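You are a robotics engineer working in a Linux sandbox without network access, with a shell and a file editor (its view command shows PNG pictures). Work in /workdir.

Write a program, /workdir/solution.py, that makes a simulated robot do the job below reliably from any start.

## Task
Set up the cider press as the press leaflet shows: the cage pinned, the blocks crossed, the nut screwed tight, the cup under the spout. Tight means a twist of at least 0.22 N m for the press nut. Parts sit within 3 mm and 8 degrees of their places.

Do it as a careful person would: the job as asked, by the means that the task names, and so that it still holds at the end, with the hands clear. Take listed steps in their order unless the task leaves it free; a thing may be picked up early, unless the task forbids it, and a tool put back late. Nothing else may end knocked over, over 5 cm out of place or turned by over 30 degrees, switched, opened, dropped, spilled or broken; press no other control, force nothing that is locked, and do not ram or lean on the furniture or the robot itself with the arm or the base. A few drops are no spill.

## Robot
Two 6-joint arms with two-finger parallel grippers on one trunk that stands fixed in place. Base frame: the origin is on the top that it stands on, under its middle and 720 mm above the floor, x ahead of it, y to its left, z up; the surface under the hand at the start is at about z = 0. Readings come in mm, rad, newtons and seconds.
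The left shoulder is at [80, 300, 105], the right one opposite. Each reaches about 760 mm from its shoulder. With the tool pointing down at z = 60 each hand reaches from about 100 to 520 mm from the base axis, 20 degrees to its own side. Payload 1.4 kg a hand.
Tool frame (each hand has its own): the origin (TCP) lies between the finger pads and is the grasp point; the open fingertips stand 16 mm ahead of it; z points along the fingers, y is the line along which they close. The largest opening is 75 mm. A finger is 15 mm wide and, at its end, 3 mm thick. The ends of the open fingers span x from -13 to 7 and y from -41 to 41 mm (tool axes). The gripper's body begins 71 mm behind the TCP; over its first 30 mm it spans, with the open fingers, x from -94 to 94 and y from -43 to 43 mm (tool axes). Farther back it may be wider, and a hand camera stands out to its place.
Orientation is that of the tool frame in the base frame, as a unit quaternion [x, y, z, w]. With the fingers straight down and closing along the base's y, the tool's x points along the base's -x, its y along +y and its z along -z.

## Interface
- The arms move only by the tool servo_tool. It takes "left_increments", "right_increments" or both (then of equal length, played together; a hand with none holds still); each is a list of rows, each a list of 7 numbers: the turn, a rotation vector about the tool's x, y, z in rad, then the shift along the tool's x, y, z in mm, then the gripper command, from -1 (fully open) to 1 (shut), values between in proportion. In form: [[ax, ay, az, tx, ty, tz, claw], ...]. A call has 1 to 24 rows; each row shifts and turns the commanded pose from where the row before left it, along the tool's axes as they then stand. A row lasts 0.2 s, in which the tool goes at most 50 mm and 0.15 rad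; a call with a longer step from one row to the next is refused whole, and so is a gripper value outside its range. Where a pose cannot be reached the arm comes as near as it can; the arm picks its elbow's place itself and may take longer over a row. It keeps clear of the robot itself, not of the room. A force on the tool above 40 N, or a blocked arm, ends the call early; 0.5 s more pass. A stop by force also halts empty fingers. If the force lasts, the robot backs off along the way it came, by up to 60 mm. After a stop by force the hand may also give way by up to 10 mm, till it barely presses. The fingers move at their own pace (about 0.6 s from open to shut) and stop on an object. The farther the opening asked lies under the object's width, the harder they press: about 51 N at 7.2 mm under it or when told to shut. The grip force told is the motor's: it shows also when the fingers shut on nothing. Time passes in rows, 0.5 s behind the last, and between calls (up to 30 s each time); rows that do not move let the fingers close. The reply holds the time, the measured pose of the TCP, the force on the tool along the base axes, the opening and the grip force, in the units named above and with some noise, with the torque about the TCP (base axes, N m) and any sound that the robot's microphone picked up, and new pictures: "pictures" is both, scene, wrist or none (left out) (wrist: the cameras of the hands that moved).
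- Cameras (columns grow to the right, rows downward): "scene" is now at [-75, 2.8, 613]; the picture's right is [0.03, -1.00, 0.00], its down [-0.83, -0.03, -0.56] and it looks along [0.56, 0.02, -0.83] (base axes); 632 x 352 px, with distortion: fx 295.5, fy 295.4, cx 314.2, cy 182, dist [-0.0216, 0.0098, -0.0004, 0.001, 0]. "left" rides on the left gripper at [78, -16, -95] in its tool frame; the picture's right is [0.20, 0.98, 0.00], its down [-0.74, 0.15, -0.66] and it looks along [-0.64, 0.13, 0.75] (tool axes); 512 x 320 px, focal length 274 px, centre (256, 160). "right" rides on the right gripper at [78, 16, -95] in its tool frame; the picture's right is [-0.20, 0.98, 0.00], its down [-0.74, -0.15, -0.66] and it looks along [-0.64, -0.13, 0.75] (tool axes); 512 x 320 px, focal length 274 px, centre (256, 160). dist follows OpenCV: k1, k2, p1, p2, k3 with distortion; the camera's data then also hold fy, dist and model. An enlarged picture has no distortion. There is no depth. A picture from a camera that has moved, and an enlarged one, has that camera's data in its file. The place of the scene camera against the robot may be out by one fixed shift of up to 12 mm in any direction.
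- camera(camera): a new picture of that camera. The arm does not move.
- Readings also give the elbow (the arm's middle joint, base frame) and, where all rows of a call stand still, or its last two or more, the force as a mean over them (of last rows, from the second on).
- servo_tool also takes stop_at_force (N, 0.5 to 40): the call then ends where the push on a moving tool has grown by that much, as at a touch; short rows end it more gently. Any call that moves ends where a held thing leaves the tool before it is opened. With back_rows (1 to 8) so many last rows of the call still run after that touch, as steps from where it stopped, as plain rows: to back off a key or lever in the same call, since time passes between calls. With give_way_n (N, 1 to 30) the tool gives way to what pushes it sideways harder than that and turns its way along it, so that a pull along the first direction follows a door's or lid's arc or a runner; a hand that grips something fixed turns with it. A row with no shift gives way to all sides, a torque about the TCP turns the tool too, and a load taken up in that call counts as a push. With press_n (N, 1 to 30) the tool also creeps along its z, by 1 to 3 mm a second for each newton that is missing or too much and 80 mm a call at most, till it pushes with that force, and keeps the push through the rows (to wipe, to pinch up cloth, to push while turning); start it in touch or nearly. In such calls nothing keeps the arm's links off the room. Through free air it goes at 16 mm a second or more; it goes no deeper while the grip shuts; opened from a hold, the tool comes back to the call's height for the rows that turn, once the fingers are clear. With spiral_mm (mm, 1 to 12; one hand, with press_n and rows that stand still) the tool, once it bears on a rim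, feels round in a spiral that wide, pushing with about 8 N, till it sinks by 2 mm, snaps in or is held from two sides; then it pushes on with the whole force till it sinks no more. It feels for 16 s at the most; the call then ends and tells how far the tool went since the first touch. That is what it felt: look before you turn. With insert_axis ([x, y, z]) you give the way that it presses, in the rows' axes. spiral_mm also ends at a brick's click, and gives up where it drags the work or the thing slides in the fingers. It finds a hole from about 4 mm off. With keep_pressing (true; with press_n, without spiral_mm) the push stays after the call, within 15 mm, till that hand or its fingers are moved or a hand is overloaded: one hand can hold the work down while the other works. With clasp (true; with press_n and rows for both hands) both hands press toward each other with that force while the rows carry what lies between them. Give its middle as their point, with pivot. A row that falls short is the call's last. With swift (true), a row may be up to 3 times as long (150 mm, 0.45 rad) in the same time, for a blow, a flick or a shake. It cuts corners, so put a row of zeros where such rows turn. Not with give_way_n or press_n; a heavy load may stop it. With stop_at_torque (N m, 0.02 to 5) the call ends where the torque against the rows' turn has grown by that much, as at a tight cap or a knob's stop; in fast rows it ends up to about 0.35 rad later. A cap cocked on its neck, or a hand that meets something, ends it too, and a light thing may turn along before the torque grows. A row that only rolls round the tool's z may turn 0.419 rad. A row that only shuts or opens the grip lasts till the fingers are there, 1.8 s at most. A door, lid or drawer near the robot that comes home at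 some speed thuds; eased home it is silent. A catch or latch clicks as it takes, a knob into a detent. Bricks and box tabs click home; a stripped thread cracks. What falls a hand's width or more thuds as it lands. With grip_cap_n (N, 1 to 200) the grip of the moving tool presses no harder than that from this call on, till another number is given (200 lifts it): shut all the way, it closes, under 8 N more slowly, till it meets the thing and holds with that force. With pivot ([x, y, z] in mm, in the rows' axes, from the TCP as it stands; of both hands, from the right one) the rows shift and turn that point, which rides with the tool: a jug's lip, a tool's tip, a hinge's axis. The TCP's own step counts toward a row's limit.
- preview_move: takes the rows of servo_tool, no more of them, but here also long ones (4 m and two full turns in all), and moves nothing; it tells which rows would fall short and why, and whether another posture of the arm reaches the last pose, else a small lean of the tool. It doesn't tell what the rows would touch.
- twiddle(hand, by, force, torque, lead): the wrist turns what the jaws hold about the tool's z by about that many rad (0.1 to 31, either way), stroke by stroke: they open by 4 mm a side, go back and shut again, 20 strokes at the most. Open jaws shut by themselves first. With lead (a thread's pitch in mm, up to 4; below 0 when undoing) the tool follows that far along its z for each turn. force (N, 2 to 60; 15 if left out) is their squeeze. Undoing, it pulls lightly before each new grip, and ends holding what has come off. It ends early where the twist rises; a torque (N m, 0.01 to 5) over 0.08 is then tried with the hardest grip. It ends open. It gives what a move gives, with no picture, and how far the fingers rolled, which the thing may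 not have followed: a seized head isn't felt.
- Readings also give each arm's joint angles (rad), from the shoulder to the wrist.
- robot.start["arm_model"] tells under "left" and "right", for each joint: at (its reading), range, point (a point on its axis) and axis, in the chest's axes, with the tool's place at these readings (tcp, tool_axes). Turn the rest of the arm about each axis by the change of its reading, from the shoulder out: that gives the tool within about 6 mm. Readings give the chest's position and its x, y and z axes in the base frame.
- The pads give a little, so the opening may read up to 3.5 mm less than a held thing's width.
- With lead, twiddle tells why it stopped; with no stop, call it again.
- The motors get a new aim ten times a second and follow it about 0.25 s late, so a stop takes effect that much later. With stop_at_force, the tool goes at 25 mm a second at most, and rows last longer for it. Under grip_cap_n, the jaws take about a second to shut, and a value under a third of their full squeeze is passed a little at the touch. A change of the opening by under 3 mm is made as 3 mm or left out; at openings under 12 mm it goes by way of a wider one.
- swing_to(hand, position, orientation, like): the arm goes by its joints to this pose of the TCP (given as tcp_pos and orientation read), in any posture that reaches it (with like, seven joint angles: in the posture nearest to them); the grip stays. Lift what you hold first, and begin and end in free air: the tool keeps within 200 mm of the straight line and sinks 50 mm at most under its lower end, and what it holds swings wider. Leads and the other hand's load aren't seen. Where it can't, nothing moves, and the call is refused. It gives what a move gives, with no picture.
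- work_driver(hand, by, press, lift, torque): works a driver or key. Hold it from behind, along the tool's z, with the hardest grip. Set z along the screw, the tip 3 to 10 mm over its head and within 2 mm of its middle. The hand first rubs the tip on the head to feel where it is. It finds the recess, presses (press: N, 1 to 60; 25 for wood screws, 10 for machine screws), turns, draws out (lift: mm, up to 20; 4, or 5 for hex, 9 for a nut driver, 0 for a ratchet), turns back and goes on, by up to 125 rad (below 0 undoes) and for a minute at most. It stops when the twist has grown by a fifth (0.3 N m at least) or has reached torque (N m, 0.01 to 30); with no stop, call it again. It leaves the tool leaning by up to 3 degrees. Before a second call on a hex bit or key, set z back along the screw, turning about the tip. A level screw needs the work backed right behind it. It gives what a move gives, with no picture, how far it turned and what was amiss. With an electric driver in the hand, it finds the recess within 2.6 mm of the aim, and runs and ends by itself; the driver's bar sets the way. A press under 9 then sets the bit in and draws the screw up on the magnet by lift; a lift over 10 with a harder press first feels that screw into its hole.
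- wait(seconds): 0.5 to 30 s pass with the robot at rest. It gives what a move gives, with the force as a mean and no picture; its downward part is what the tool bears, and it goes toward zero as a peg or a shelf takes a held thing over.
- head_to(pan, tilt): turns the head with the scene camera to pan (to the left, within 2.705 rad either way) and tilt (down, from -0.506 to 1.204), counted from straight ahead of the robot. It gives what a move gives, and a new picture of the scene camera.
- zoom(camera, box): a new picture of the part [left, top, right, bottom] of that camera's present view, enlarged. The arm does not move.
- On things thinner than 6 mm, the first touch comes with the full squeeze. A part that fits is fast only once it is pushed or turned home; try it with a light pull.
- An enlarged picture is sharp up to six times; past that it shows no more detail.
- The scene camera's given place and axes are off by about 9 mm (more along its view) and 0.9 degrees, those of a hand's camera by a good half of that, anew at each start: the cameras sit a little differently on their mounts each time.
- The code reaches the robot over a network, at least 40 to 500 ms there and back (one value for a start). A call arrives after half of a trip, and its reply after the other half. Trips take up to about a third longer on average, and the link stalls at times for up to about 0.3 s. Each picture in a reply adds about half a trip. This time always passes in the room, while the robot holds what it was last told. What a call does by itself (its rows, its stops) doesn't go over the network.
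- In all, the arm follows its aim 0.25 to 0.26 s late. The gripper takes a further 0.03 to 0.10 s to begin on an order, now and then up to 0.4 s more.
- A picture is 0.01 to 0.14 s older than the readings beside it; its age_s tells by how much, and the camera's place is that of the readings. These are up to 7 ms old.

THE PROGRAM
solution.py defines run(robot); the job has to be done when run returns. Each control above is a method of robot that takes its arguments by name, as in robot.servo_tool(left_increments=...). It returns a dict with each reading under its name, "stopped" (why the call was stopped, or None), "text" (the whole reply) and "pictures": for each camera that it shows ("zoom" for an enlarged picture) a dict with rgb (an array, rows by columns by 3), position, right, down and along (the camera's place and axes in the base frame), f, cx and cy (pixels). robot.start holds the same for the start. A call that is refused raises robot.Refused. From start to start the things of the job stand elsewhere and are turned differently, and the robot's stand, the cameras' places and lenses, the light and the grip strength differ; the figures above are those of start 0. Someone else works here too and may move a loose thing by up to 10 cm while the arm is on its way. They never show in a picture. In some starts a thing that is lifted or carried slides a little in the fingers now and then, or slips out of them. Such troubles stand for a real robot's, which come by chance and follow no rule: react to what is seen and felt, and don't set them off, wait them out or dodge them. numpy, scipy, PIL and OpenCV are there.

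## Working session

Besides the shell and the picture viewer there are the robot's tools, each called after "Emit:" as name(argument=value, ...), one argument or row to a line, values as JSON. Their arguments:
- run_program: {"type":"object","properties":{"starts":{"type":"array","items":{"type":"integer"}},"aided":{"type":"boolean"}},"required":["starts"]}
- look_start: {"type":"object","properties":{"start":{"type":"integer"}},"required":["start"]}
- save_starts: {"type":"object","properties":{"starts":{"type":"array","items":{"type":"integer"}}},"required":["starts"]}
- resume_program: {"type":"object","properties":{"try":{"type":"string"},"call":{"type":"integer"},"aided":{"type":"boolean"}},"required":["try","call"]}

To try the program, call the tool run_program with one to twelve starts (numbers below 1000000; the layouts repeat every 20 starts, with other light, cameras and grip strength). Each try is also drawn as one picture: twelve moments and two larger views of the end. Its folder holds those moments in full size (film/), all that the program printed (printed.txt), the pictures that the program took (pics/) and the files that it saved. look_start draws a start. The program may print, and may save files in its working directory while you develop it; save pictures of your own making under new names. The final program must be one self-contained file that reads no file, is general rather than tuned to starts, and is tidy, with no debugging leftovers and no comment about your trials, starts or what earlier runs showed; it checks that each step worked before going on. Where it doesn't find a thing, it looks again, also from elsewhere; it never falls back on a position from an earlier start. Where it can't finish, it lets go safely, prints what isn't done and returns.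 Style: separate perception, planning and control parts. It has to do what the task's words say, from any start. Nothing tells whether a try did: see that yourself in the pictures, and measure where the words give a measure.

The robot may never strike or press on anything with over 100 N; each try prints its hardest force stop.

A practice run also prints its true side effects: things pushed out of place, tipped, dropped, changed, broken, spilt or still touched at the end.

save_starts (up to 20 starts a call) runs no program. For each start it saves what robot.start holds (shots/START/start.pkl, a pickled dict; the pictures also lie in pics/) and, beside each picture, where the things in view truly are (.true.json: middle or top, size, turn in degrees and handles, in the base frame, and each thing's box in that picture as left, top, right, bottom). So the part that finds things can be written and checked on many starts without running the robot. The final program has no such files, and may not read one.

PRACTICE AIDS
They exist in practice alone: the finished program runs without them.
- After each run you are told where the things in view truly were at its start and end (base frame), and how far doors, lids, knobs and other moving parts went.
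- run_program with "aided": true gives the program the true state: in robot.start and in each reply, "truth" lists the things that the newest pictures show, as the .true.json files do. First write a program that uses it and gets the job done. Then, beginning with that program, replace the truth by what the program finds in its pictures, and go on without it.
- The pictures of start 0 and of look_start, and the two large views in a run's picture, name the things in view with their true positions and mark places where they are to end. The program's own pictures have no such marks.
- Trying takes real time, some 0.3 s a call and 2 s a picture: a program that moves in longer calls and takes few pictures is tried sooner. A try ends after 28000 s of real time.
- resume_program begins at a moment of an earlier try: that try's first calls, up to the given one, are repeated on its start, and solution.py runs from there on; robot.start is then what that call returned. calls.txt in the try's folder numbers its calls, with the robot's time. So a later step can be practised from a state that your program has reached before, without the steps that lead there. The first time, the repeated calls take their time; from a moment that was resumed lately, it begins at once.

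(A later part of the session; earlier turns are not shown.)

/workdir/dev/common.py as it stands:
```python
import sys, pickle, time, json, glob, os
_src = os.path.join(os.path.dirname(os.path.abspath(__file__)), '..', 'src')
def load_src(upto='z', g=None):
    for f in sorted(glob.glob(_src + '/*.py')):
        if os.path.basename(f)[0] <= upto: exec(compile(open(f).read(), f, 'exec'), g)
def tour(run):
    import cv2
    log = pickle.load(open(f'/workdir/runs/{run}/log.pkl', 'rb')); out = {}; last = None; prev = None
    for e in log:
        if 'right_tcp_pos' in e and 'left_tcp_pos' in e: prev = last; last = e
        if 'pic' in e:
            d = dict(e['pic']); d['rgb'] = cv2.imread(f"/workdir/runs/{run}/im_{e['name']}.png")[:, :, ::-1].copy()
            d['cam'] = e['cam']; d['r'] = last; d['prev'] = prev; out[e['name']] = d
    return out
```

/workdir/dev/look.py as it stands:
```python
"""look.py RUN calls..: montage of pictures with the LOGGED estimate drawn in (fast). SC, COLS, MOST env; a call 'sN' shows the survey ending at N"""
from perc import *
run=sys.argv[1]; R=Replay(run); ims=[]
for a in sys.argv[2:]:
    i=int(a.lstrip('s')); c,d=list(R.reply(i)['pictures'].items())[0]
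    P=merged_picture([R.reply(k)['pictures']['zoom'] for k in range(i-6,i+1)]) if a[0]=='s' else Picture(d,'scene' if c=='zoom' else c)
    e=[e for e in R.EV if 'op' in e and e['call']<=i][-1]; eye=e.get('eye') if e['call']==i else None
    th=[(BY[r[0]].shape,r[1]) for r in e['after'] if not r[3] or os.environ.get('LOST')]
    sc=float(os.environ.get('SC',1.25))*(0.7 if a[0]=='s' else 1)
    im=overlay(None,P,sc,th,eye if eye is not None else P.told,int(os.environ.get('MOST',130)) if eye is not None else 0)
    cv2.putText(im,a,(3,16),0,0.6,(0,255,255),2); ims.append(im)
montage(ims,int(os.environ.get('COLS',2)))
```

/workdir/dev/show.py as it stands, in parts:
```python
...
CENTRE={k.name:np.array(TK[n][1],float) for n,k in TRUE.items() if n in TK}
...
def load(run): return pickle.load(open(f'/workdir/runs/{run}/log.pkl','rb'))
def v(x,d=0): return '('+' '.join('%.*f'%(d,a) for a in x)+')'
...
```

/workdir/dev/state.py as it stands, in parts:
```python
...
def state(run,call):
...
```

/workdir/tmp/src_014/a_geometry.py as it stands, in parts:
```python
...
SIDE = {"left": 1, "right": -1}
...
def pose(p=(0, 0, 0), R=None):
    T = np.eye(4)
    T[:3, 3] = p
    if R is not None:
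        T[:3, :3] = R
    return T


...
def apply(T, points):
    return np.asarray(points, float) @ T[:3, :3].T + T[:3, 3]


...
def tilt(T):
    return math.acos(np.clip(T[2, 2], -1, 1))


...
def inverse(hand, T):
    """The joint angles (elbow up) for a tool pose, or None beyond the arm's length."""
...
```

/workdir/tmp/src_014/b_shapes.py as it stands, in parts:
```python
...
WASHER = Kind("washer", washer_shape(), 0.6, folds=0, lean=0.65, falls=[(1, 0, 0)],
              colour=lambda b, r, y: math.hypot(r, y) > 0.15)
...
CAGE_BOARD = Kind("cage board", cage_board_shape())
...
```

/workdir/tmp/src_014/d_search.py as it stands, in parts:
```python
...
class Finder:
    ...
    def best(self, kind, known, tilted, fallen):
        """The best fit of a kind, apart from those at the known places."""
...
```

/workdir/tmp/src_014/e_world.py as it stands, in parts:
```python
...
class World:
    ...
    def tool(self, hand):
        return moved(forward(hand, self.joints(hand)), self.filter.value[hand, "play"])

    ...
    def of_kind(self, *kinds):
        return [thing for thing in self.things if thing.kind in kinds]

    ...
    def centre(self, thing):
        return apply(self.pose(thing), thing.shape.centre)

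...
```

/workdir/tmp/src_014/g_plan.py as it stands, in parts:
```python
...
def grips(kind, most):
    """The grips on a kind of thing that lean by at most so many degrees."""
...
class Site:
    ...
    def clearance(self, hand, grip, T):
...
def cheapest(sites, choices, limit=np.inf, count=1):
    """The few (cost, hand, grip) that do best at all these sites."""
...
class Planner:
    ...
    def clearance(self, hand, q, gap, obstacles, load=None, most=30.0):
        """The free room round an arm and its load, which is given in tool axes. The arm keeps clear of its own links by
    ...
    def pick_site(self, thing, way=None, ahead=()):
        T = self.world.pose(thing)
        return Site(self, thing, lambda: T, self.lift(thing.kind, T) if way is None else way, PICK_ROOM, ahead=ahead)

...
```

View /workdir/runs/014_start63/film.png

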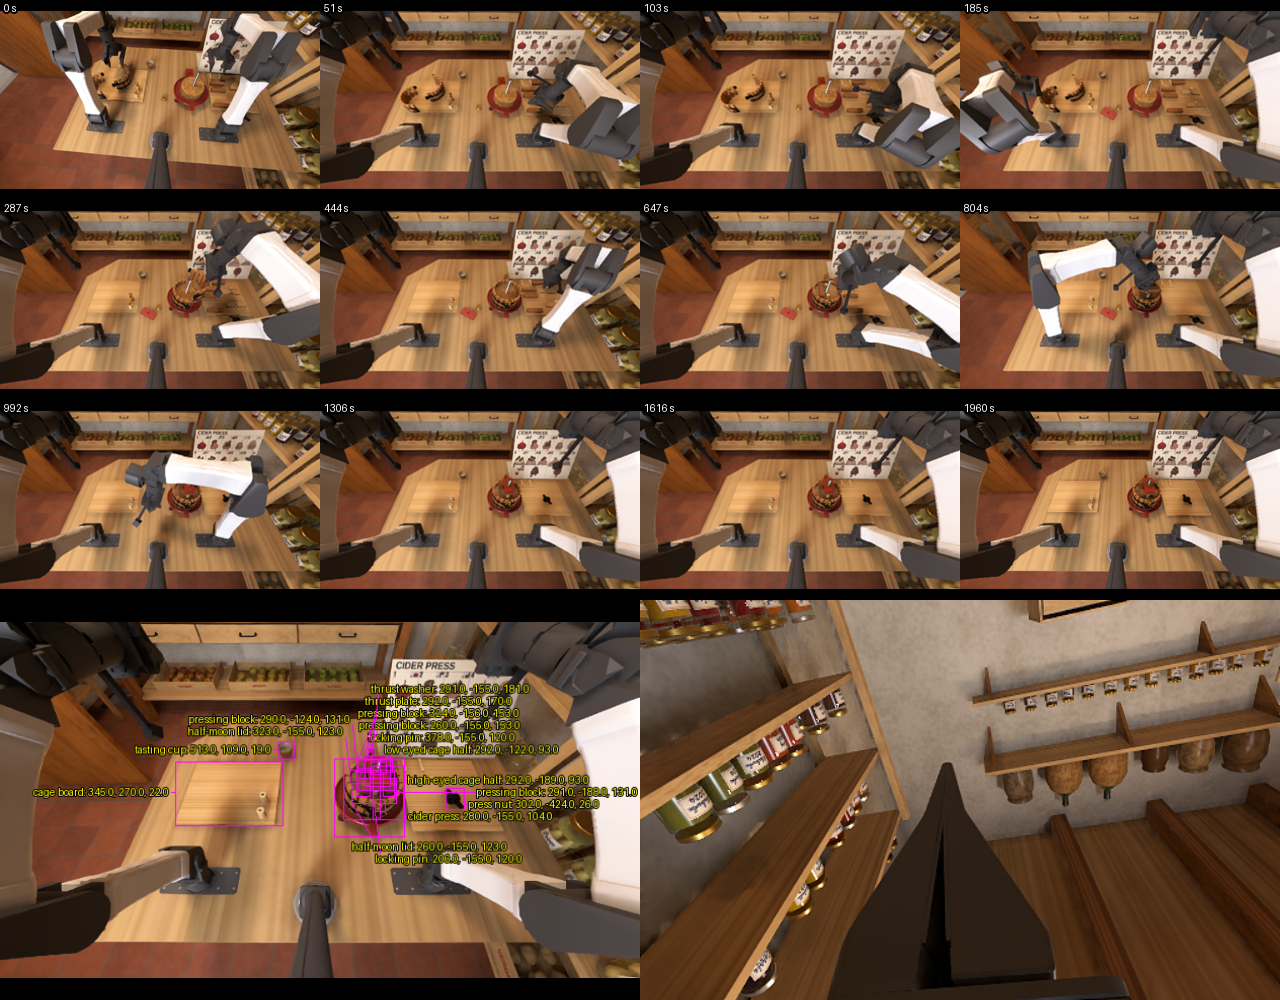

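```bash
cd /workdir/dev; export OMP_NUM_THREADS=1 OPENBLAS_NUM_THREADS=1; cat > /tmp/a.py <<'E'
import sys; sys.path.insert(0,'/workdir/dev')
from show import *
LOG,EV=load('014_start63')
last=None
for e in EV:
    if e['tag']=='op' and 595<=e['call']<=700:
        s=' | '.join('%s tilt %.0f lost %s'%(v(apply(r[1],CENTRE['nut']),1),np.degrees(tilt(r[1])),r[3]) for r in e['after'] if r[0]=='nut')
        if s!=last: print(e['call'],e['op'],s)
        last=s
print([t for t in LOG[700][2].get('truth',[]) if t['name']=='press nut'])
for c in LOG[600:700]:
    t=[t for t in c[2].get('truth',[]) if t['name']=='press nut']
    if t: tt=t[0]
print(tt)
E
python3 /tmp/a.py; python3 show.py 014_start63 588 602 | cut -c1-200
```

```text
597 attach (171.5 -450.1 14.6) tilt 1 lost False
599 observe (172.2 -449.2 41.4) tilt 2 lost False
600 detach (266.6 -393.1 109.2) tilt 7 lost False
603 search (305.7 -431.7 24.9) tilt 88 lost False
610 survey (305.9 -432.0 24.5) tilt 88 lost False
611 observe (305.9 -431.9 24.7) tilt 88 lost False
618 survey (306.1 -432.1 24.4) tilt 88 lost False
624 observe (306.0 -432.1 24.4) tilt 88 lost False
626 observe (305.8 -431.9 24.6) tilt 88 lost False
634 observe (305.6 -431.9 24.7) tilt 88 lost False
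636 observe (305.1 -430.9 25.8) tilt 89 lost False
641 observe (305.0 -431.0 25.8) tilt 89 lost False
654 survey (305.0 -431.0 25.9) tilt 89 lost False
655 observe (305.0 -431.1 25.9) tilt 89 lost False
662 survey (305.0 -431.1 25.9) tilt 88 lost False
668 observe (304.9 -431.1 25.9) tilt 88 lost False
670 observe (305.0 -431.2 25.7) tilt 88 lost False
672 observe (304.9 -431.3 25.7) tilt 88 lost False
678 observe (305.0 -431.4 25.5) tilt 88 lost False
680 observe (304.9 -431.0 25.9) tilt 89 lost False
697 survey (304.8 -431.1 25.9) tilt 89 lost False
[{'name': 'press nut', 'centre': [302.0, -424.0, 26.0], 'size': [80.0, 32.0, 26.0], 'yaw': 13.0, 'tilt': 90, 'foot_top_z': [4.0, 48.0]}]
{'name': 'press nut', 'centre': [302.0, -424.0, 26.0], 'size': [80.0, 32.0, 26.0], 'yaw': 13.0, 'tilt': 90, 'foot_top_z': [4.0, 48.0]}
588 zoom   
 588>do press nut
 588>take nut right 0.3
589 t934 r n21 d378.6 (190.2 -428.6 84.9) F(5 0 3) g47.0 
590 camera nut (1.8 -5.3 1.6)
591 t936 r n6 d41.2 (174.4 -442.2 49.6) F(2 -0 1) g47.0 
592 camera nut (1.8 -5.3 1.6)
593 t938 r n1 d2.3 (173.7 -442.8 48.0) F(0 2 0) g47.0 
594 t939 r n1 d1.9 (176.1 -443.9 48.8) F(0 0 1) g47.0 
595 t942 r n8 d23.8 (176.8 -445.5 27.1) F(-0 1 0) g47.0 stop_at_f=18.0 
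596 t943 r n2 d3.1 (174.7 -443.7 24.2) F(1 -0 0) g47.0 
597 t944 r n1 d0.0 (174.8 -443.8 24.2) F(1 -0 1) g31.2 grip_cap_=200.0 
598 t946 r n6 d31.8 (174.5 -443.5 50.1) F(1 0 -3) g31.2 stop_at_f=None 
599 camera nut* (3.2 -4.2 2.4) t2/1
 599>lower 
600 t950 r n22 d279.2 (266.0 -386.5 117.9) F(0 -0 0) g0.0 STOP stopped in row 10 (right hand): the held thing left the tool; the commanded pose is now th 
 600!lower nut slipped out of fingers
 600>recover 
 600>withdraw left
 600>withdraw right
601 t952 r n6 d37.3 (263.8 -385.9 154.6) F(-1 0 -0) g0.0 
602 t956 r n16 d285.4 (364.1 -294.8 402.1) F(1 1 3) g0.0 
```

```bash
cd /workdir/dev; export OMP_NUM_THREADS=1 OPENBLAS_NUM_THREADS=1; cat falls.py; cat slips.py; cat fake.py
```

```text
"""falls.py kind fall N [seed]: can the planner bring a thing that has fallen near its place? (teleporting)"""
from fake import *
def teleport(J,line):
    W=J.world
    def take(p): line.append('take(%s%.1f)'%(p.hand[0],p.cost)); J.last=p; W.turn_frame(p.thing,p.spin); assert norm(rotvec(p.spin[:3,:3]))<1e-6 or p.thing.kind.folds!=1
    def put(site,surely=True):
        p=J.last; i=site.best(p.hand,p.grip,-3.5)[1]
        if i is None: raise Trouble('cannot be put as held')
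        T=site.poses[i]; W.filter.value[site.thing]=T; line.append('put@%s t%.0f'%(W.centre(site.thing)[:2].round(),np.degrees(tilt(T)))); return True
    def drag(t,hand,tool,shift):
        line.append('DRAG'); T=W.pose(t); W.filter.value[t]=pose(T[:3,3]+shift,rz(heading(T))); seat(W,t)
    J.skills.take,J.skills.put,J.skills.drag=take,put,drag; J.look_again=lambda k:0
def scene(name,fall,rng,at=None):
    sid=int(rng.integers(20)); R,J=setup(sid); W=J.world; W.filter.cov*=1e-3
    steps=[s for s in J.steps if s.kind.name.endswith(name)]; st=steps[rng.integers(len(steps))]
    if not W.of_kind(st.kind): return scene(name,fall,rng)
    for s in J.steps[:J.steps.index(st)]:
        c=J.loose(s.kind) or [W.add(s.kind,np.eye(4))]; W.filter.value[c[0]]=J.goal(s); c[0].fitted=True
    c=J.loose(st.kind)
    if not c: return scene(name,fall,rng)
    th=c[0]; W.things=[t for t in W.things if t not in c[1:] or st.kind in HALVES]; home=W.centre(th)
    others=Solids.joined([STAND]+[W.solids(t) for t in W.things if t is not th and t.kind not in BOARDS])
    for _ in range(400):
        Rm=rz(rng.uniform(0,2*np.pi))@(facing_down(st.kind.falls[fall]) if fall>=0 else np.eye(3)); p=home+np.r_[rng.normal(0,55,2),0]
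        W.filter.value[th]=pose(p-Rm@th.shape.centre,Rm); seat(W,th)
        pts=apply(W.pose(th),th.shape.skin); low=pts[pts[:,2]<pts[:,2].min()+4]
        if abs(p[1])<530 and 100<p[0]<600 and W.solids(th).gap_to(others)>2 and np.ptp(W.ground(low))<2: return sid,J,st,th
    return scene(name,fall,rng)
if __name__=='__main__':
    name,fall,N=sys.argv[1],int(sys.argv[2]),int(sys.argv[3]); rng=np.random.default_rng(int(sys.argv[4]) if len(sys.argv)>4 else 0); good=0
    for n in range(N):
        sid,J,st,th=scene(name,fall,rng); W=J.world; line=[]; teleport(J,line); t0=time.process_time()
        head='L%d %s z%s'%(sid,W.centre(th).round(),W.pose(th)[:2,2].round(1))
        try: J.bring(st); good+=1; ok='ok  '
        except Trouble as e: ok='FAIL'; line.append(str(e)[:22])
        if ok=='FAIL' or os.environ.get('V'): print(ok,head,' '.join(line),'%.0fs'%(time.process_time()-t0),flush=True)
    print(name,fall,'%d/%d'%(good,N))
"""slips.py RUNS..: every drop, and how the thing lay afterwards"""
import sys; sys.path.insert(0,'/workdir/dev')
exec(open('/workdir/dev/show.py').read().split("if __name__")[0])
for run in sys.argv[1:]:
    try: LOG,EV=load(run)
    except Exception as e: print(run,'no log'); continue
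    lifts=[e for e in EV if e['tag']=='op' and e['op']=='attach']
    out=[]
    for i,(n,kw,r) in enumerate(LOG):
        if r.get('stopped') and 'left the tool' in r['stopped']:
            e=[e for e in lifts if e['call']<i]
            if not e: continue
            e=e[-1]; nm,T=e['after'][e['args'][0]['thing']][:2]; c=apply(T,CENTRE[nm])
            later=[t for _,_,rr in LOG[i+1:i+14] for t in rr.get('truth',[]) if t['name']==NAME[nm] and rr.get('pictures')]
            last=later[-TRUE[NAME[nm]].count:]
            out.append('%d(lift at %d) %s from %s -> %s'%(i,e['call'],nm,v(c),[(v(t['centre']),int(t['tilt'])) for t in last if norm(np.array(t['centre'])-c)<170 or len(last)==1]))
    print(run,len(lifts),'lifts;','\n      '.join(out))
"""fake.py starts..: runs the job on a kinematic stand-in, where the estimate is the truth"""
import sys; sys.path.insert(0,'/workdir/dev')
from common import *
load_src('z', globals())
np.set_printoptions(precision=2, suppress=True, linewidth=170)
BY={k.name:k for k in KINDS}
class Refused(Exception): pass
class Fake:
    Refused=Refused
    def __init__(s,sid):
        s.start=pickle.load(open(f'/workdir/shots/{sid}/start.pkl','rb')); s.T={h:read_pose(s.start,h) for h in SIDE}; s.gap={h:75. for h in SIDE}; s.clock=0; s.width=0; s.calls=0; s.pics=0; s.torque=lambda:0
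    def servo_tool(s,left_increments=None,right_increments=None,**kw):
        for h,rows in (('left',left_increments),('right',right_increments)):
            if not rows: continue
            assert 1<=len(rows)<=24,len(rows)
            for r in rows:
                assert norm(r[:3])<=0.15 and norm(r[3:6])<=50,r
                s.T[h]=moved(s.T[h],np.array(r[3:6]+r[:3])); q=inverse(h,s.T[h]); assert joint_room(q)>-0.01,(h,q)
                s.gap[h]=max(37.5*(1-r[6]),s.width if r[6]==1 else 0)
            s.clock+=0.2*len(rows)
        s.clock+=0.65; s.calls+=1; out={'stopped':None,'clock':s.clock,'text':''}
        for h in SIDE:
            T=s.T[h]
            for _ in range(4): T=T@inv(braced(h,T,*s.J.arms.borne[h]))@s.T[h]
            out.update({h+'_tcp_pos':T[:3,3],h+'_orientation':Rotation.from_matrix(T[:3,:3]).as_quat(),h+'_finger_gap':s.gap[h],h+'_joint angles':np.insert(inverse(h,T),2,0),h+'_wrist_torque':[0,0,s.torque()],h+'_ft_force':[0,0,0]})
        return out
def seat(W,t):
    pts=apply(W.pose(t),t.shape.skin); W.filter.value[t]=shifted(W.pose(t),-UP*(pts[:,2]-W.ground(pts).clip(max=17 if t.kind is PLATE else 10)).min())
def setup(sid,log=None):
    R=Fake(sid); J=R.J=Job(R); W=J.world; V=J.watcher; log=[] if log is None else log
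    for n,T in pickle.load(open(f'/workdir/tmp/L{sid}.pkl','rb')): W.add(BY[n],T)
    for t in W.things:
        if t.kind in PARTS: seat(W,t)
    V.unseen=V.unseen[:0]
    def pic(*a): R.pics+=1; R.clock+=0.5; return True
    def observe(p,focus=(),most=0): W.filter.cov*=0.3; return list(focus)
    V.survey=V.search_fall=V.aim_head=V.hand_picture=V.scene_picture=V.table_picture=V.find_turn=pic; V.calibrate=lambda p:0; V.observe=observe
    g=J.arms.shut
    def shut(hand,grip,sq): R.width=grip.width; return g(hand,grip,sq)
    J.arms.shut=shut; u=J.arms.set_gap
    def set_gap(hand,gap):
        if gap: R.width=0
        u(hand,gap)
    J.arms.set_gap=set_gap; tk=J.skills.take
    def take(p):
        if p.spot is not None or p.cost>2.5: log.append('%s:%s%.1f%s'%(p.thing.kind.name[:4],p.hand[0],p.cost,'' if p.spot is None else ' via'))
        tk(p)
    J.skills.take=take; st=J.planner.stroke; si=J.planner.stir
    def stroke(n): r=st(n); log.append('%s%.0f'%(r[0][0],np.degrees(r[3]))); return r
    def stir(n): r=si(n); log.append('stir %s%.2f'%(r[0][0],math.acos(-r[1][2,2]))); return r
    J.planner.stroke,J.planner.stir=stroke,stir; vw=J.planner.view
    def view(h,p,d=330.): q=vw(h,p,d); log.append('v'+h[0]+'-'*(q is None)); return q
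    J.planner.view=view
    R.torque=lambda: 0.8*any(t.turns and W.pose(t)[2,3]<W.pose(J.press())[2,3]+NUT_SEAT for t in W.things)
    return R,J
if __name__=='__main__':
    MOST_TROUBLES=3
    for sid in map(int,sys.argv[1:]):
        log=[]; R,J=setup(sid,log); t=time.process_time(); J.run(); print(sid,'clock %.0f calls %d pics %d cpu %.0f'%(R.clock,R.calls,R.pics,time.process_time()-t),' '.join(log),flush=True)
```

```bash
cd /workdir; grep -H "slipped" runs/01[0-4]_*/printed.txt | sed 's/runs\///; s/\/printed.txt//' ; ls runs | grep -c "^01[0-4]"; cat runs/01[1-4]_*/printed.txt | grep Trouble | sed -E 's/(low-eyed half|high-eyed half|lid|block|plate|washer|nut|cup|pin)/X/' | sort | uniq -c | sort -rn
```

```text
011_start20:Trouble: the low-eyed half slipped out of the fingers.
011_start20:Trouble: the low-eyed half slipped out of the fingers.
011_start20:Trouble: the low-eyed half slipped out of the fingers.
011_start25:Trouble: the lid slipped out of the fingers.
012_start42:Trouble: the high-eyed half slipped out of the fingers.
012_start42:Trouble: the lid slipped out of the fingers.
012_start43:Trouble: the low-eyed half slipped out of the fingers.
012_start48:Trouble: the block slipped out of the fingers.
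012_start52:Trouble: the high-eyed half slipped out of the fingers.
013_start57:Trouble: the high-eyed half slipped out of the fingers.
014_start41:Trouble: the low-eyed half slipped out of the fingers.
014_start41:Trouble: the washer slipped out of the fingers.
014_start45:Trouble: the washer slipped out of the fingers.
014_start53:Trouble: the plate slipped out of the fingers.
014_start63:Trouble: the nut slipped out of the fingers.
36
     22 Trouble: no X is found within reach.
     17 Trouble: the X is not where it was.
     15 Trouble: the X slipped out of the fingers.
      8 Trouble: the arm was stopped on its way.
      3 Trouble: there is no room for the fingers at the X.
      3 Trouble: the fingers did not get to the X.
      3 Trouble: the X does not go into its place.
      3 Trouble: the X cannot be put down as it is held.
      2 Trouble: the fingers did not shut well on the X.
      2 Trouble: the X does not show before the fingers.
      1 Trouble: there is no free route.
      1 Trouble: the near X does not show in its place.
      1 Trouble: the X has slid in the fingers.
      1 Trouble: the X did not follow the finger.
```

```bash
cd /workdir/dev; export OMP_NUM_THREADS=1 OPENBLAS_NUM_THREADS=1; python3 slips.py $(ls ../runs | grep "^01[0-4]") | grep -v "lifts; $" | cut -c1-220
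```

```text
011_start20 7 lifts; 83(lift at 80) low-eyed half from (241 -70 94) -> [('(240 -69 93)', 0)]
      245(lift at 242) low-eyed half from (243 -56 93) -> [('(235 -61 93)', 0)]
      298(lift at 263) low-eyed half from (233 -71 95) -> [('(457 69 41)', 77)]
011_start25 20 lifts; 250(lift at 247) lid from (390 -457 24) -> [('(400 -462 26)', 0)]
012_start42 19 lifts; 116(lift at 113) high-eyed half from (380 336 53) -> [('(376 296 53)', 0)]
      306(lift at 303) lid from (379 -474 25) -> [('(390 -449 26)', 0)]
012_start43 2 lifts; 61(lift at 58) low-eyed half from (288 390 52) -> [('(274 510 42)', 90)]
012_start48 22 lifts; 454(lift at 451) block from (146 -403 11) -> [('(176 -397 11)', 90), ('(271 -346 21)', 0)]
012_start52 21 lifts; 74(lift at 71) high-eyed half from (369 260 50) -> [('(368 243 53)', 0)]
013_start57 21 lifts; 99(lift at 96) high-eyed half from (366 278 52) -> [('(377 270 53)', 0)]
014_start41 21 lifts; 34(lift at 33) low-eyed half from (318 432 52) -> [('(320 439 49)', 8)]
      576(lift at 573) washer from (164 87 8) -> [('(274 4 5)', 0)]
014_start45 22 lifts; 638(lift at 635) washer from (300 50 5) -> [('(328 12 5)', 0)]
014_start53 19 lifts; 538(lift at 535) plate from (529 -140 4) -> [('(512 -143 6)', 0)]
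014_start63 17 lifts; 600(lift at 597) nut from (172 -450 15) -> [('(302 -424 26)', 90)]
```

```bash
cd /workdir/dev; export OMP_NUM_THREADS=1 OPENBLAS_NUM_THREADS=1; (for a in "half 0" "half 1" "half 2" "pin 0" "lid 0"; do timeout 250 python3 falls.py $a 6 | tail -1; done > /tmp/f1.txt &  for a in "block 0" "washer 0" "nut 0" "nut 1" "cup 0" "cup 1"; do timeout 250 python3 falls.py $a 6 | tail -1; done > /tmp/f2.txt; wait); cat /tmp/f1.txt /tmp/f2.txt
```

```text
half 0 6/6
half 1 2/6
half 2 0/6
pin 0 6/6
lid 0 0/6
block 0 6/6
washer 0 6/6
nut 0 0/6
nut 1 0/6
cup 0 6/6
cup 1 0/6
```

```bash
cd /workdir/dev; export OMP_NUM_THREADS=1 OPENBLAS_NUM_THREADS=1; python3 show.py 014_start68 | tail -7 | cut -c1-400; python3 show.py 014_start68 566 622 | cut -c1-170 | grep -v "zoom *$"
```

```text
547>do washer 547>look_again washer 547>look_for washer 556>take washer right 4.2 561!take there is no room for fingers at washer 561>recover 
571>do washer 571>look_again washer 571>look_for washer 605>drag washer left 618!drag washer did not follow finger 618>recover  628>look_again washer 628>look_for washer
640>do washer 640>look_again washer 640>look_for washer 662>take washer left 3.6 via 664!take washer is not where it was 664>recover 
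674>do washer 674>take washer right 1.7 676!take washer is not where it was 676>recover  686>look_again washer 686>look_for washer
706>do washer 706>look_again washer 706>look_for washer 727!do no washer is found within reach 727>recover 
737>do washer 737>take washer right 1.9 739!take washer is not where it was 739>recover 
749>do washer 749>take washer right 2.5 759>lower  759!lower washer cannot be put down as it is held 759>recover  760>set_down washer 760>lower  781>leave 
 570>review 
 571>do washer
 571>look_again washer
 571>look_for washer
579 t832 r n17 d341.7 (334.6 -388.2 104.0) F(1 -0 1) g50.9 
580 camera  
581 t838 r n22 d169.8 (232.8 -254.7 151.5) F(-1 -0 -2) g50.9 
582 t841 r n10 d13.9 (236.2 -243.8 159.7) F(-3 -2 -3) g50.9 
583 camera  
584 t845 r n15 d142.7 (293.3 -382.2 98.8) F(-2 2 -1) g50.9 
585 camera  
586 t850 r n14 d372.1 (365.6 -283.4 424.6) F(3 -2 1) g50.9 
587 t854 l n21 d364.9 (185.0 243.4 60.0) F(2 -0 1) g26.2 
588 camera  
589 t860 l n22 d183.0 (318.8 393.6 93.3) F(-4 -1 -2) g26.2 
590 t862 l n3 d24.8 (327.8 416.0 91.3) F(-3 -2 -2) g26.2 
591 camera  
592 t866 l n11 d275.1 (171.5 151.1 96.3) F(2 -0 1) g26.2 
593 camera  
594 t870 l n12 d271.8 (245.5 391.3 90.4) F(0 -1 -1) g26.2 
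595 camera  
596 t875 l n22 d276.1 (362.6 325.0 355.8) F(-0 1 1) g26.2 
597 t877 l n3 d34.7 (359.8 316.3 389.1) F(0 1 -2) g26.2 
598 t882 r n20 d350.3 (231.2 -360.6 104.7) F(0 0 1) g50.9 
599 camera  
600 t887 r n21 d451.7 (204.4 50.0 123.2) F(1 1 1) g50.9 
601 t888 r n1 d17.2 (202.8 46.7 105.5) F(2 2 2) g50.9 
602 camera  
603 t893 r n16 d513.0 (364.9 -280.8 426.0) F(-1 2 -4) g50.9 
604 t898 l n20 d327.5 (193.7 150.6 107.9) F(1 0 -0) g26.2 
605 camera wash (13.2 -4.8 0.5) t34/34
 605>drag washer left
606 t908 l n22 d145.3 (162.2 263.8 174.6) F(1 -0 3) g0.0 
607 t910 l n11 d130.3 (172.7 276.2 49.3) F(-0 1 0) g0.0 
608 camera wash (13.2 -4.7 0.3) t34/34
609 zoom wash (13.0 -4.8 0.2) t34/34
610 t912 l n2 d2.9 (174.8 276.1 47.5) F(-1 -1 1) g0.0 
611 t914 l n7 d19.5 (174.3 277.1 30.0) F(-0 -1 6) g0.0 
612 t916 l n1 d2.2 (174.1 276.4 29.9) F(-0 4 6) g0.0 
613 t916 l n1 d1.5 (174.0 276.4 29.5) F(0 2 8) g0.0 
614 t922 l n23 d93.2 (172.9 246.9 31.7) F(-6 8 19) g0.0 stop_at_f=18.0 
615 t923 l n4 d12.6 (174.2 236.8 32.2) F(-7 6 18) g0.0 stop_at_f=18.0  
616 t926 l n11 d71.5 (225.4 205.9 82.9) F(-0 0 -1) g0.0 
617 camera wash? (-38.1 27.9 -62.0) t0/31
618 zoom wash?L (-38.2 27.9 -62.0) t0/31
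 618!drag washer did not follow finger
 618>recover 
 618>withdraw left
619 t929 l n6 d39.9 (225.8 206.3 123.0) F(0 -0 -2) g0.0 
 619>withdraw right
620 t933 l n17 d328.5 (359.1 312.4 384.9) F(-1 -0 -2) g0.0 
```

```bash
cd /workdir/dev; export OMP_NUM_THREADS=1 OPENBLAS_NUM_THREADS=1; python3 show.py 014_start68 622 790 | grep " l n" | cut -c1-120 | head -30; SC=1.0 COLS=3 MOST=0 python3 look.py 014_start68 560 605 608 609 617 664
```

```text
658 t990 l n21 d364.5 (195.2 241.3 61.7) F(-0 -0 -1) g0.0 
660 t996 l n21 d96.1 (136.5 207.5 131.3) F(-0 0 -0) g0.0 
661 t999 l n10 d49.9 (135.8 170.3 98.5) F(1 1 1) g0.0 
663 t1003 l n8 d89.9 (188.5 240.4 111.4) F(-0 2 2) g50.9 
665 t1006 l n6 d40.0 (187.7 241.2 150.5) F(-0 -2 -1) g50.9 
666 t1009 l n15 d328.1 (357.7 313.1 384.9) F(2 0 3) g50.9 
702 t1057 l n21 d362.9 (193.5 243.5 60.7) F(1 2 3) g50.9 
704 t1062 l n22 d137.1 (140.7 190.3 155.6) F(-0 -1 -2) g50.9 
705 t1064 l n3 d56.4 (129.8 196.7 100.7) F(2 -0 2) g50.9 
707 t1068 l n15 d421.9 (361.9 314.8 381.6) F(0 -1 -2) g50.9 
723 t1098 l n21 d361.6 (193.1 243.9 59.9) F(0 -1 -0) g50.9 
725 t1104 l n22 d85.3 (136.1 215.0 119.6) F(1 -3 3) g50.9 
726 t1106 l n6 d26.1 (129.3 197.1 102.5) F(0 1 0) g50.9 
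728 t1108 l n7 d37.6 (132.1 195.9 137.9) F(0 1 -1) g50.9 
729 t1112 l n15 d387.0 (355.1 312.9 385.7) F(0 -1 -2) g50.9 Traceback (most recent call last):
  File "/workdir/dev/look.py", line 5, in <module>
    i=int(a.lstrip('s')); c,d=list(R.reply(i)['pictures'].items())[0]
                              ~~~~~~~~~~~~~~~~~~~~~~~~~~~~~~~~~~~~^^^
IndexError: list index out of range
```

View /workdir/tmp/m.png

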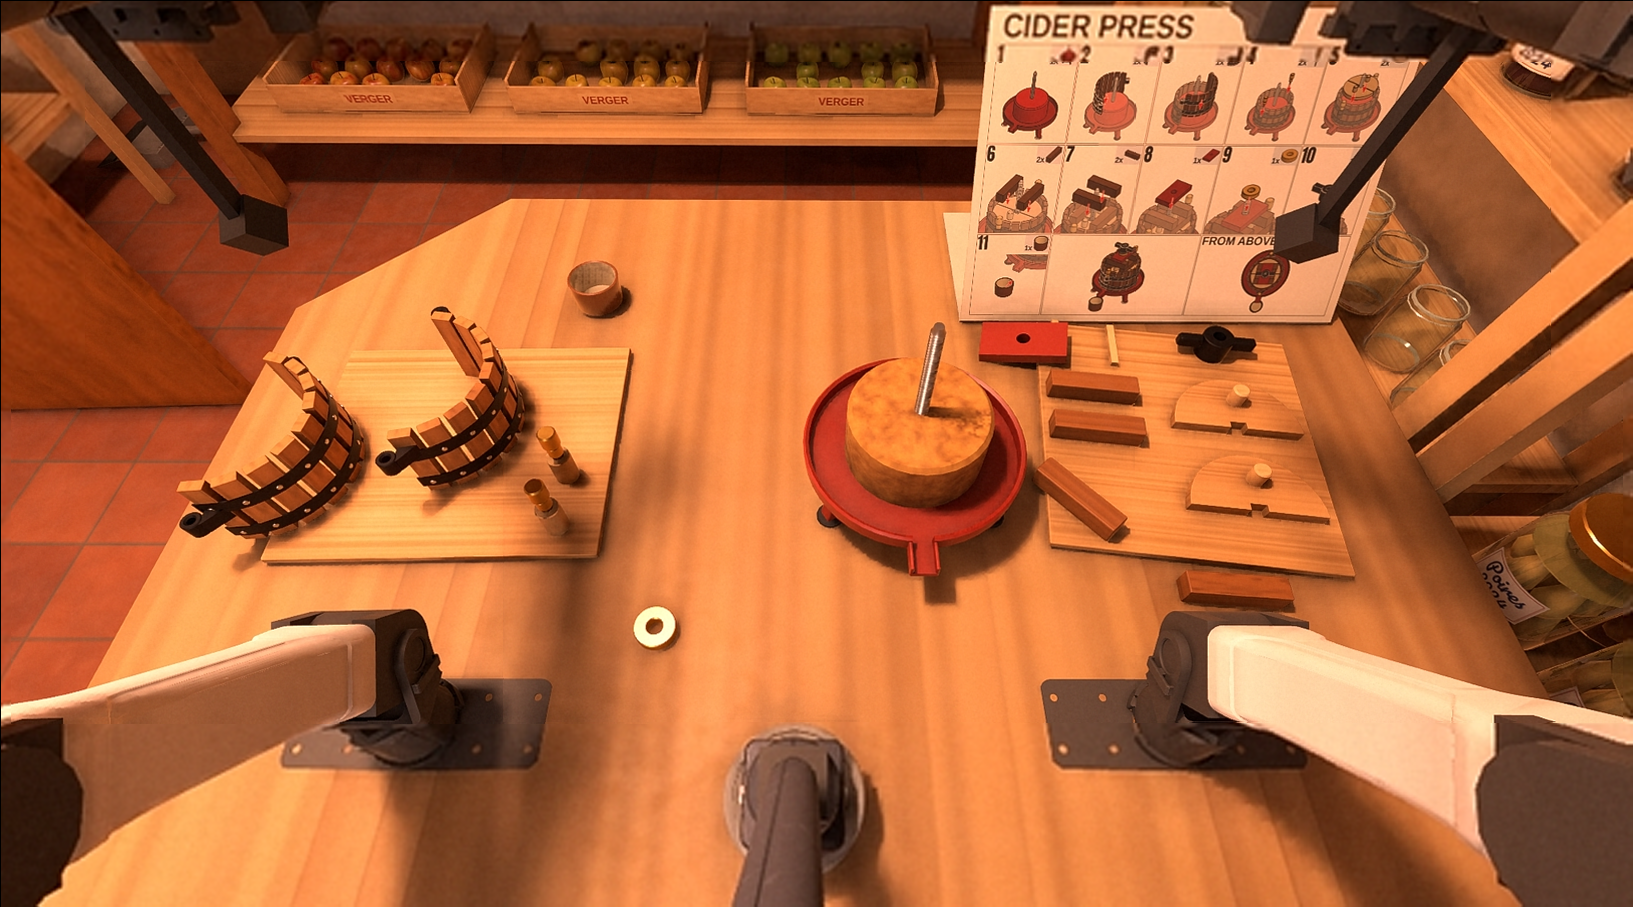

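```bash
cd /workdir/dev; export OMP_NUM_THREADS=1 OPENBLAS_NUM_THREADS=1; python3 show.py 014_start68 553 562 | cut -c1-150; SC=1.0 COLS=3 MOST=0 python3 look.py 014_start68 561 605 608 609 617 664
```

```text
553 zoom 
554 zoom 
555 t799 l n20 d326.6 (186.0 146.0 116.0) F(0 1 2) g26.2 
556 camera wash (11.8 -7.8 3.7) t26/34 
 556>take washer right 4.2
557 t805 l n19 d330.1 (358.9 311.2 385.5) F(-0 0 -1) g26.2 
558 t810 r n21 d667.9 (171.3 250.8 105.0) F(-4 -10 -3) g50.9 
559 camera wash (12.4 -6.4 2.8) t35/34
560 t813 r n7 d47.8 (153.4 272.1 66.5) F(-2 -8 0) g50.9 
561 camera wash (12.3 -5.9 2.3) t35/34
 561!take there is no room for fingers at washer
 561>recover 
 561>withdraw left
 561>withdraw right
562 t815 r n6 d39.7 (152.8 272.4 102.8) F(-1 -4 -2) g50.9 
```

View /workdir/tmp/m.png

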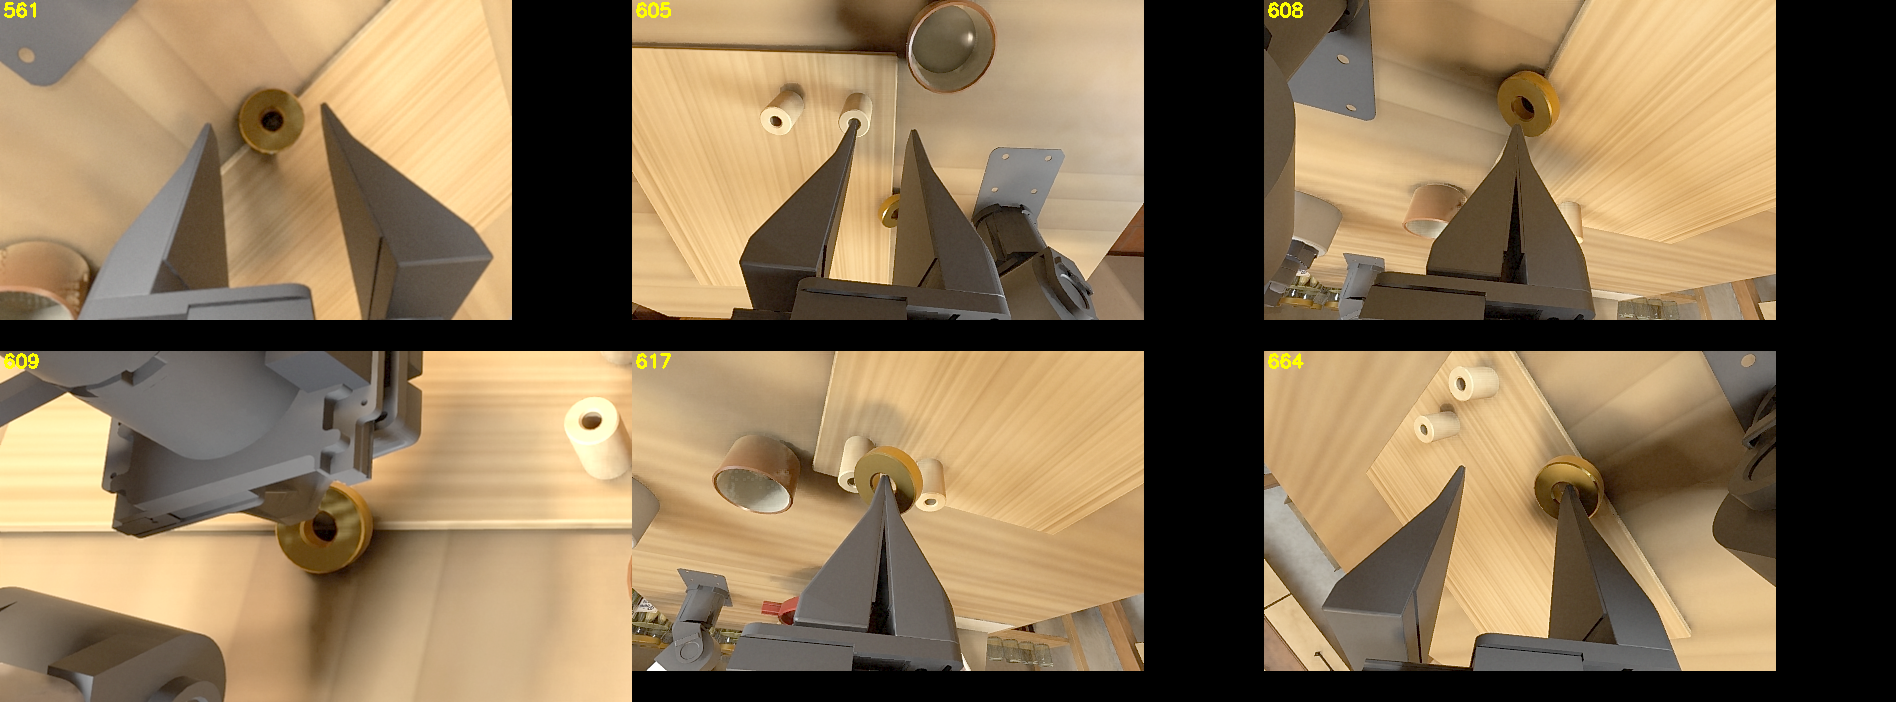

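```bash
cd /workdir/dev; export OMP_NUM_THREADS=1 OPENBLAS_NUM_THREADS=1; cat jumps.py; ls ../runs | grep -E "^0(09|1).*start(8|28|48|68)$"; python3 jumps.py $(ls ../runs | grep -E "^01[0-4]") 2>&1 | cut -c1-330
```

```text
"""jumps.py RUNS..: things that truly moved by more than 8 mm while not held, and slips"""
import sys; sys.path.insert(0,'/workdir/dev')
exec(open('/workdir/dev/show.py').read().split("if __name__")[0])
for run in sys.argv[1:]:
    LOG,EV=load(run); last={}; out=[]; held=[]; h=None
    marks={e['call']:e for e in EV if e['tag']=='op' and e['op'] in('attach','detach')}
    for i,(n,kw,r) in enumerate(LOG):
        if r.get('text') and any(w in r['text'] for w in('left the tool','thud','crack')): out.append('%d:%s'%(i,[l for l in r['text'].split('\n') if any(w in l for w in('left the tool','thud','crack'))][0][:70]))
        if i in marks and marks[i]['op']=='attach': nm=NAME[marks[i]['after'][marks[i]['args'][0]['thing']][0]]; h=nm
        if h: last.pop(h,None)
        if i in marks and marks[i]['op']=='detach': h=None
        now={}
        for t in r.get('truth',[]) if r.get('pictures') else []: now.setdefault(t['name'],[]).append(np.array(t['centre']))
        for nm,cs in now.items():
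            if nm==h or nm not in TRUE: continue
            old=last.setdefault(nm,[])
            for c in cs:
                d=[norm(c-o) for o in old]
                if d and min(d)<8: old[int(np.argmin(d))]=c
                elif len(old)>=TRUE[nm].count: k=max(range(len(old)),key=lambda k:min(norm(old[k]-x) for x in cs)-1e-3*d[k]); out.append('%d:%s %s>%s'%(i,nm[-6:],v(old[k]),v(c))); old[k]=c
                else: old.append(c)
    print(run,'; '.join(out))
009_start8
010_start28
012_start48
014_start68
010_start22 
010_start23 699:on lid (368 -444 45)>(370 -481 26)
010_start27 514:washer (270 -10 5)>(374 -14 5)
010_start28 509:washer (180 272 14)>(129 297 5)
010_start29 
010_start33 
011_start20 83:stopped in row 4 (right hand): the held thing left the tool; the comma; 173:e half (231 -74 93)>(240 -53 93); 245:stopped in row 7 (left hand): the held thing left the tool; the comman; 265:e half (242 -144 93)>(240 -158 93); 298:stopped in row 10 (right hand): the held thing left the tool; the comm
011_start21 
011_start25 250:stopped in row 4 (right hand): the held thing left the tool; the comma
011_start26 
011_start30 
011_start38 545: plate (466 -321 23)>(369 -319 16); 615:ss nut (471 -456 23)>(450 -397 23)
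012_start40 
012_start42 96:e half (367 253 53)>(373 339 53); 116:stopped in row 5 (left hand): the held thing left the tool; the comman; 306:stopped in row 6 (right hand): the held thing left the tool; the comma; 547: plate (569 -169 6)>(547 -129 6)
012_start43 61:stopped in row 5 (left hand): the held thing left the tool; the comman
012_start48 454:stopped in row 5 (right hand): the held thing left the tool; the comma; 750:washer (174 275 11)>(138 230 5)
012_start52 74:stopped in row 3 (left hand): the held thing left the tool; the comman
012_start54 584: plate (570 -149 6)>(530 -70 6)
013_start44 625:ss nut (454 -471 23)>(441 -394 23)
013_start51 63:e half (365 307 53)>(363 344 53); 65:e half (363 344 53)>(362 361 53)
013_start55 385:on lid (384 -480 26)>(329 -474 26); 695: plate (543 -165 6)>(500 -80 6)
013_start56 334: block (338 -294 21)>(307 -340 21)
013_start57 99:stopped in row 3 (left hand): the held thing left the tool; the comman; 481: block (275 -335 21)>(226 -356 21)
013_start59 247:on lid (262 -489 26)>(234 -477 26)
014_start41 34:stopped in row 6 (left hand): the held thing left the tool; the comman; 576:stopped in row 9 (right hand): the held thing left the tool; the comma
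014_start45 28:e half (372 255 53)>(379 322 53); 638:stopped in row 6 (right hand): the held thing left the tool; the comma
014_start46 111:ng cup (131 170 19)>(79 131 19)
014_start47 269:on lid (297 -462 26)>(384 -444 26)
014_start49 93:e half (303 46 43)>(257 21 43)
014_start50 81:e half (365 257 53)>(376 318 53)
014_start53 538:stopped in row 6 (right hand): the held thing left the tool; the comma
014_start56 
014_start58 502:ss nut (471 -456 23)>(393 -439 23)
014_start60 
014_start63 249:on lid (378 -476 26)>(390 -447 26); 600:stopped in row 10 (right hand): the held thing left the tool; the comm
014_start68 617:washer (180 272 14)>(228 194 67); 621:washer (228 194 67)>(364 316 398); 659:washer (364 317 399)>(197 230 46); 662:washer (197 230 46)>(132 163 77); 664:washer (132 163 77)>(173 256 77); 667:washer (173 256 77)>(361 344 398); 703:washer (361 344 399)>(217 219 45); 706:washer (217 219 45)>(126 216 77); 708:washer
```

```bash
cd /workdir/dev; export OMP_NUM_THREADS=1 OPENBLAS_NUM_THREADS=1; cat > /tmp/a.py <<'E'
exec(open('/workdir/dev/state.py').read())
for run,call in (('014_start68',571),('012_start48',700),('010_start28',495)):
    try: R,J,LOG,EV=state(run,call)
    except Exception as e: print(run,e); continue
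    W=J.world; P=J.planner; w=W.of_kind(WASHER)[0]; print(run,W.centre(w),W.pose(w)[:3,2],[W.pose(b)[:3,3] for b in W.of_kind(CAGE_BOARD)])
    pick=P.pick_site(w)
    for most in (48,66,114):
      for hand in SIDE:
        f=cheapest([pick],[(hand,g) for g in grips(WASHER,most)],count=3)
        for c,h,g in f:
            T=pick.poses[pick.best(h,g)[1]]; tool=T@g.tool
            print(most,h,'%.2f'%c,'lean %.0f'%np.degrees(math.acos(-g.tool[2,2])),'z',tool[:3,2],'y',tool[:3,1],'room %.1f'%pick.clearance(h,g,T),inverse(h,tool))
E
python3 /tmp/a.py; sed -n 1,185p ../src/a_geometry.py | grep -n "def tool_pose" -A8;  grep -n "JOINT_LOW\b.*=\|def joint_room" -A6 ../src/a_geometry.py | head -40
```

```text
014_start68 [192.16 266.09  16.35] [-0.59  0.01  0.81] [array([320.85, 261.16,  -0.36])]
48 left 3.04 lean 48 z [-0.16  0.28 -0.95] y [0.32 0.92 0.22] room -1.0 [0.45 0.01 2.31 1.11 1.76 0.17]
66 left 1.18 lean 54 z [-0.3   0.11 -0.95] y [0.11 0.99 0.07] room 3.9 [0.24 0.07 2.26 1.14 1.6  0.15]
66 left 1.44 lean 60 z [-0.4  -0.11 -0.91] y [-0.1   0.99 -0.08] room 4.0 [0.05 0.15 2.23 1.17 1.44 0.1 ]
66 left 2.00 lean 66 z [-0.5  -0.12 -0.86] y [-0.1   0.99 -0.08] room 2.9 [0.04 0.26 2.17 1.23 1.43 0.08]
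114 left 1.18 lean 54 z [-0.3   0.11 -0.95] y [0.11 0.99 0.07] room 3.9 [0.24 0.07 2.26 1.14 1.6  0.15]
114 left 1.44 lean 60 z [-0.4  -0.11 -0.91] y [-0.1   0.99 -0.08] room 4.0 [0.05 0.15 2.23 1.17 1.44 0.1 ]
114 left 2.00 lean 66 z [-0.5  -0.12 -0.86] y [-0.1   0.99 -0.08] room 2.9 [0.04 0.26 2.17 1.23 1.43 0.08]
012_start48 [194.63 268.01  10.27] [-0.33 -0.25  0.91] [array([321.11, 261.12,  -0.2 ])]
48 left 0.78 lean 42 z [-0.06 -0.35 -0.93] y [-0.83  0.53 -0.15] room 4.0 [-0.37 -0.16  2.51  0.99  1.26  0.58]
48 left 0.86 lean 24 z [ 0.03 -0.03 -1.  ] y [-0.69  0.72 -0.05] room 1.9 [-0.03 -0.39  2.54  0.95  1.54  0.73]
48 left 0.99 lean 48 z [-0.12 -0.43 -0.89] y [-0.83  0.53 -0.15] room 3.8 [-0.41 -0.04  2.46  1.02  1.21  0.51]
66 left 0.78 lean 42 z [-0.06 -0.35 -0.93] y [-0.83  0.53 -0.15] room 4.0 [-0.37 -0.16  2.51  0.99  1.26  0.58]
66 left 0.86 lean 24 z [ 0.03 -0.03 -1.  ] y [-0.69  0.72 -0.05] room 1.9 [-0.03 -0.39  2.54  0.95  1.54  0.73]
66 left 0.99 lean 48 z [-0.12 -0.43 -0.89] y [-0.83  0.53 -0.15] room 3.8 [-0.41 -0.04  2.46  1.02  1.21  0.51]
114 left 0.78 lean 42 z [-0.06 -0.35 -0.93] y [-0.83  0.53 -0.15] room 4.0 [-0.37 -0.16  2.51  0.99  1.26  0.58]
114 left 0.86 lean 24 z [ 0.03 -0.03 -1.  ] y [-0.69  0.72 -0.05] room 1.9 [-0.03 -0.39  2.54  0.95  1.54  0.73]
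114 left 0.99 lean 48 z [-0.12 -0.43 -0.89] y [-0.83  0.53 -0.15] room 3.8 [-0.41 -0.04  2.46  1.02  1.21  0.51]
010_start28 [194.37 266.9   17.83] [-0.58  0.02  0.81] [array([321.53, 260.8 ,  -0.37])]
48 left 2.16 lean 48 z [-0.18  0.24 -0.96] y [0.28 0.94 0.18] room 0.4 [ 0.39 -0.    2.3   1.11  1.72  0.15]
66 left 1.10 lean 54 z [-0.31  0.05 -0.95] y [0.07 1.   0.03] room 6.7 [0.19 0.07 2.25 1.14 1.56 0.13]
66 left 1.41 lean 60 z [-0.41  0.06 -0.91] y [0.07 1.   0.03] room 6.3 [0.19 0.18 2.19 1.2  1.55 0.12]
66 left 1.80 lean 66 z [-0.5   0.07 -0.86] y [0.07 1.   0.03] room 6.0 [0.18 0.29 2.13 1.26 1.55 0.11]
66 right 3.28 lean 54 z [-0.19  0.45 -0.87] y [0.47 0.82 0.32] room -0.4 [1.16 0.97 0.95 0.86 1.21 1.68]
66 right 3.36 lean 66 z [-0.37  0.51 -0.78] y [-0.47 -0.82 -0.32] room -0.5 [ 1.25  0.92  0.95  0.83  1.03 -1.36]
114 left 1.10 lean 54 z [-0.31  0.05 -0.95] y [0.07 1.   0.03] room 6.7 [0.19 0.07 2.25 1.14 1.56 0.13]
114 left 1.41 lean 60 z [-0.41  0.06 -0.91] y [0.07 1.   0.03] room 6.3 [0.19 0.18 2.19 1.2  1.55 0.12]
114 left 1.80 lean 66 z [-0.5   0.07 -0.86] y [0.07 1.   0.03] room 6.0 [0.18 0.29 2.13 1.26 1.55 0.11]
114 right 3.28 lean 54 z [-0.19  0.45 -0.87] y [0.47 0.82 0.32] room -0.4 [1.16 0.97 0.95 0.86 1.21 1.68]
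114 right 3.36 lean 66 z [-0.37  0.51 -0.78] y [-0.47 -0.82 -0.32] room -0.5 [ 1.25  0.92  0.95  0.83  1.03 -1.36]
114 right 3.84 lean 72 z [-0.45  0.53 -0.72] y [-0.47 -0.82 -0.32] room -0.9 [ 1.21  0.92  0.99  0.79  0.92 -1.38]
121:def tool_pose(p, yaw=0.0, lean=0.0):
122-    """Fingers down, leaning by `lean` toward the heading `yaw`; the camera is on the near side."""
123-    return pose(p, rz(yaw) @ ry(np.pi - lean))
124-
125-
126-def link_frames(hand, q):
127-    """The frames of the six joints and of the tool."""
128-    s = SIDE[hand]
129-    frames = [pose([60, 300 * s, 105], rz(-s * q[0]))]
20:JOINT_LOW = np.array([-2.583, -1.535, 0.035, -1.535, 0.035, -2.059])
21-JOINT_HIGH = np.array([3.019, 2.059, 3.054, 1.535, 3.106, 2.059])
22-UPPER_ARM, FOREARM, FOREARM_BEND, WRIST = 264.0, 252.24, 0.2402, 74.0
23-TCP_FROM_WRIST, CAMERA_AT = np.array([44.0, 0.0, 166.2]), np.array([77.8, -16.1, -95.0])
24-STIFFNESS = np.array([80, 80, 80, 15, 15, 15]) * 1000.0  # N mm a rad
25-UP = np.array([0.0, 0.0, 1.0])
26-
--
181:def joint_room(q):
182-    """How far a posture is from the joints' ends and from the stretched arm."""
183-    if q is None:
184-        return -1.0
185-    return min((q - JOINT_LOW).min(), (JOINT_HIGH - q).min(), 0.84 - 0.87 * math.cos(q[2] - FOREARM_BEND))
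```

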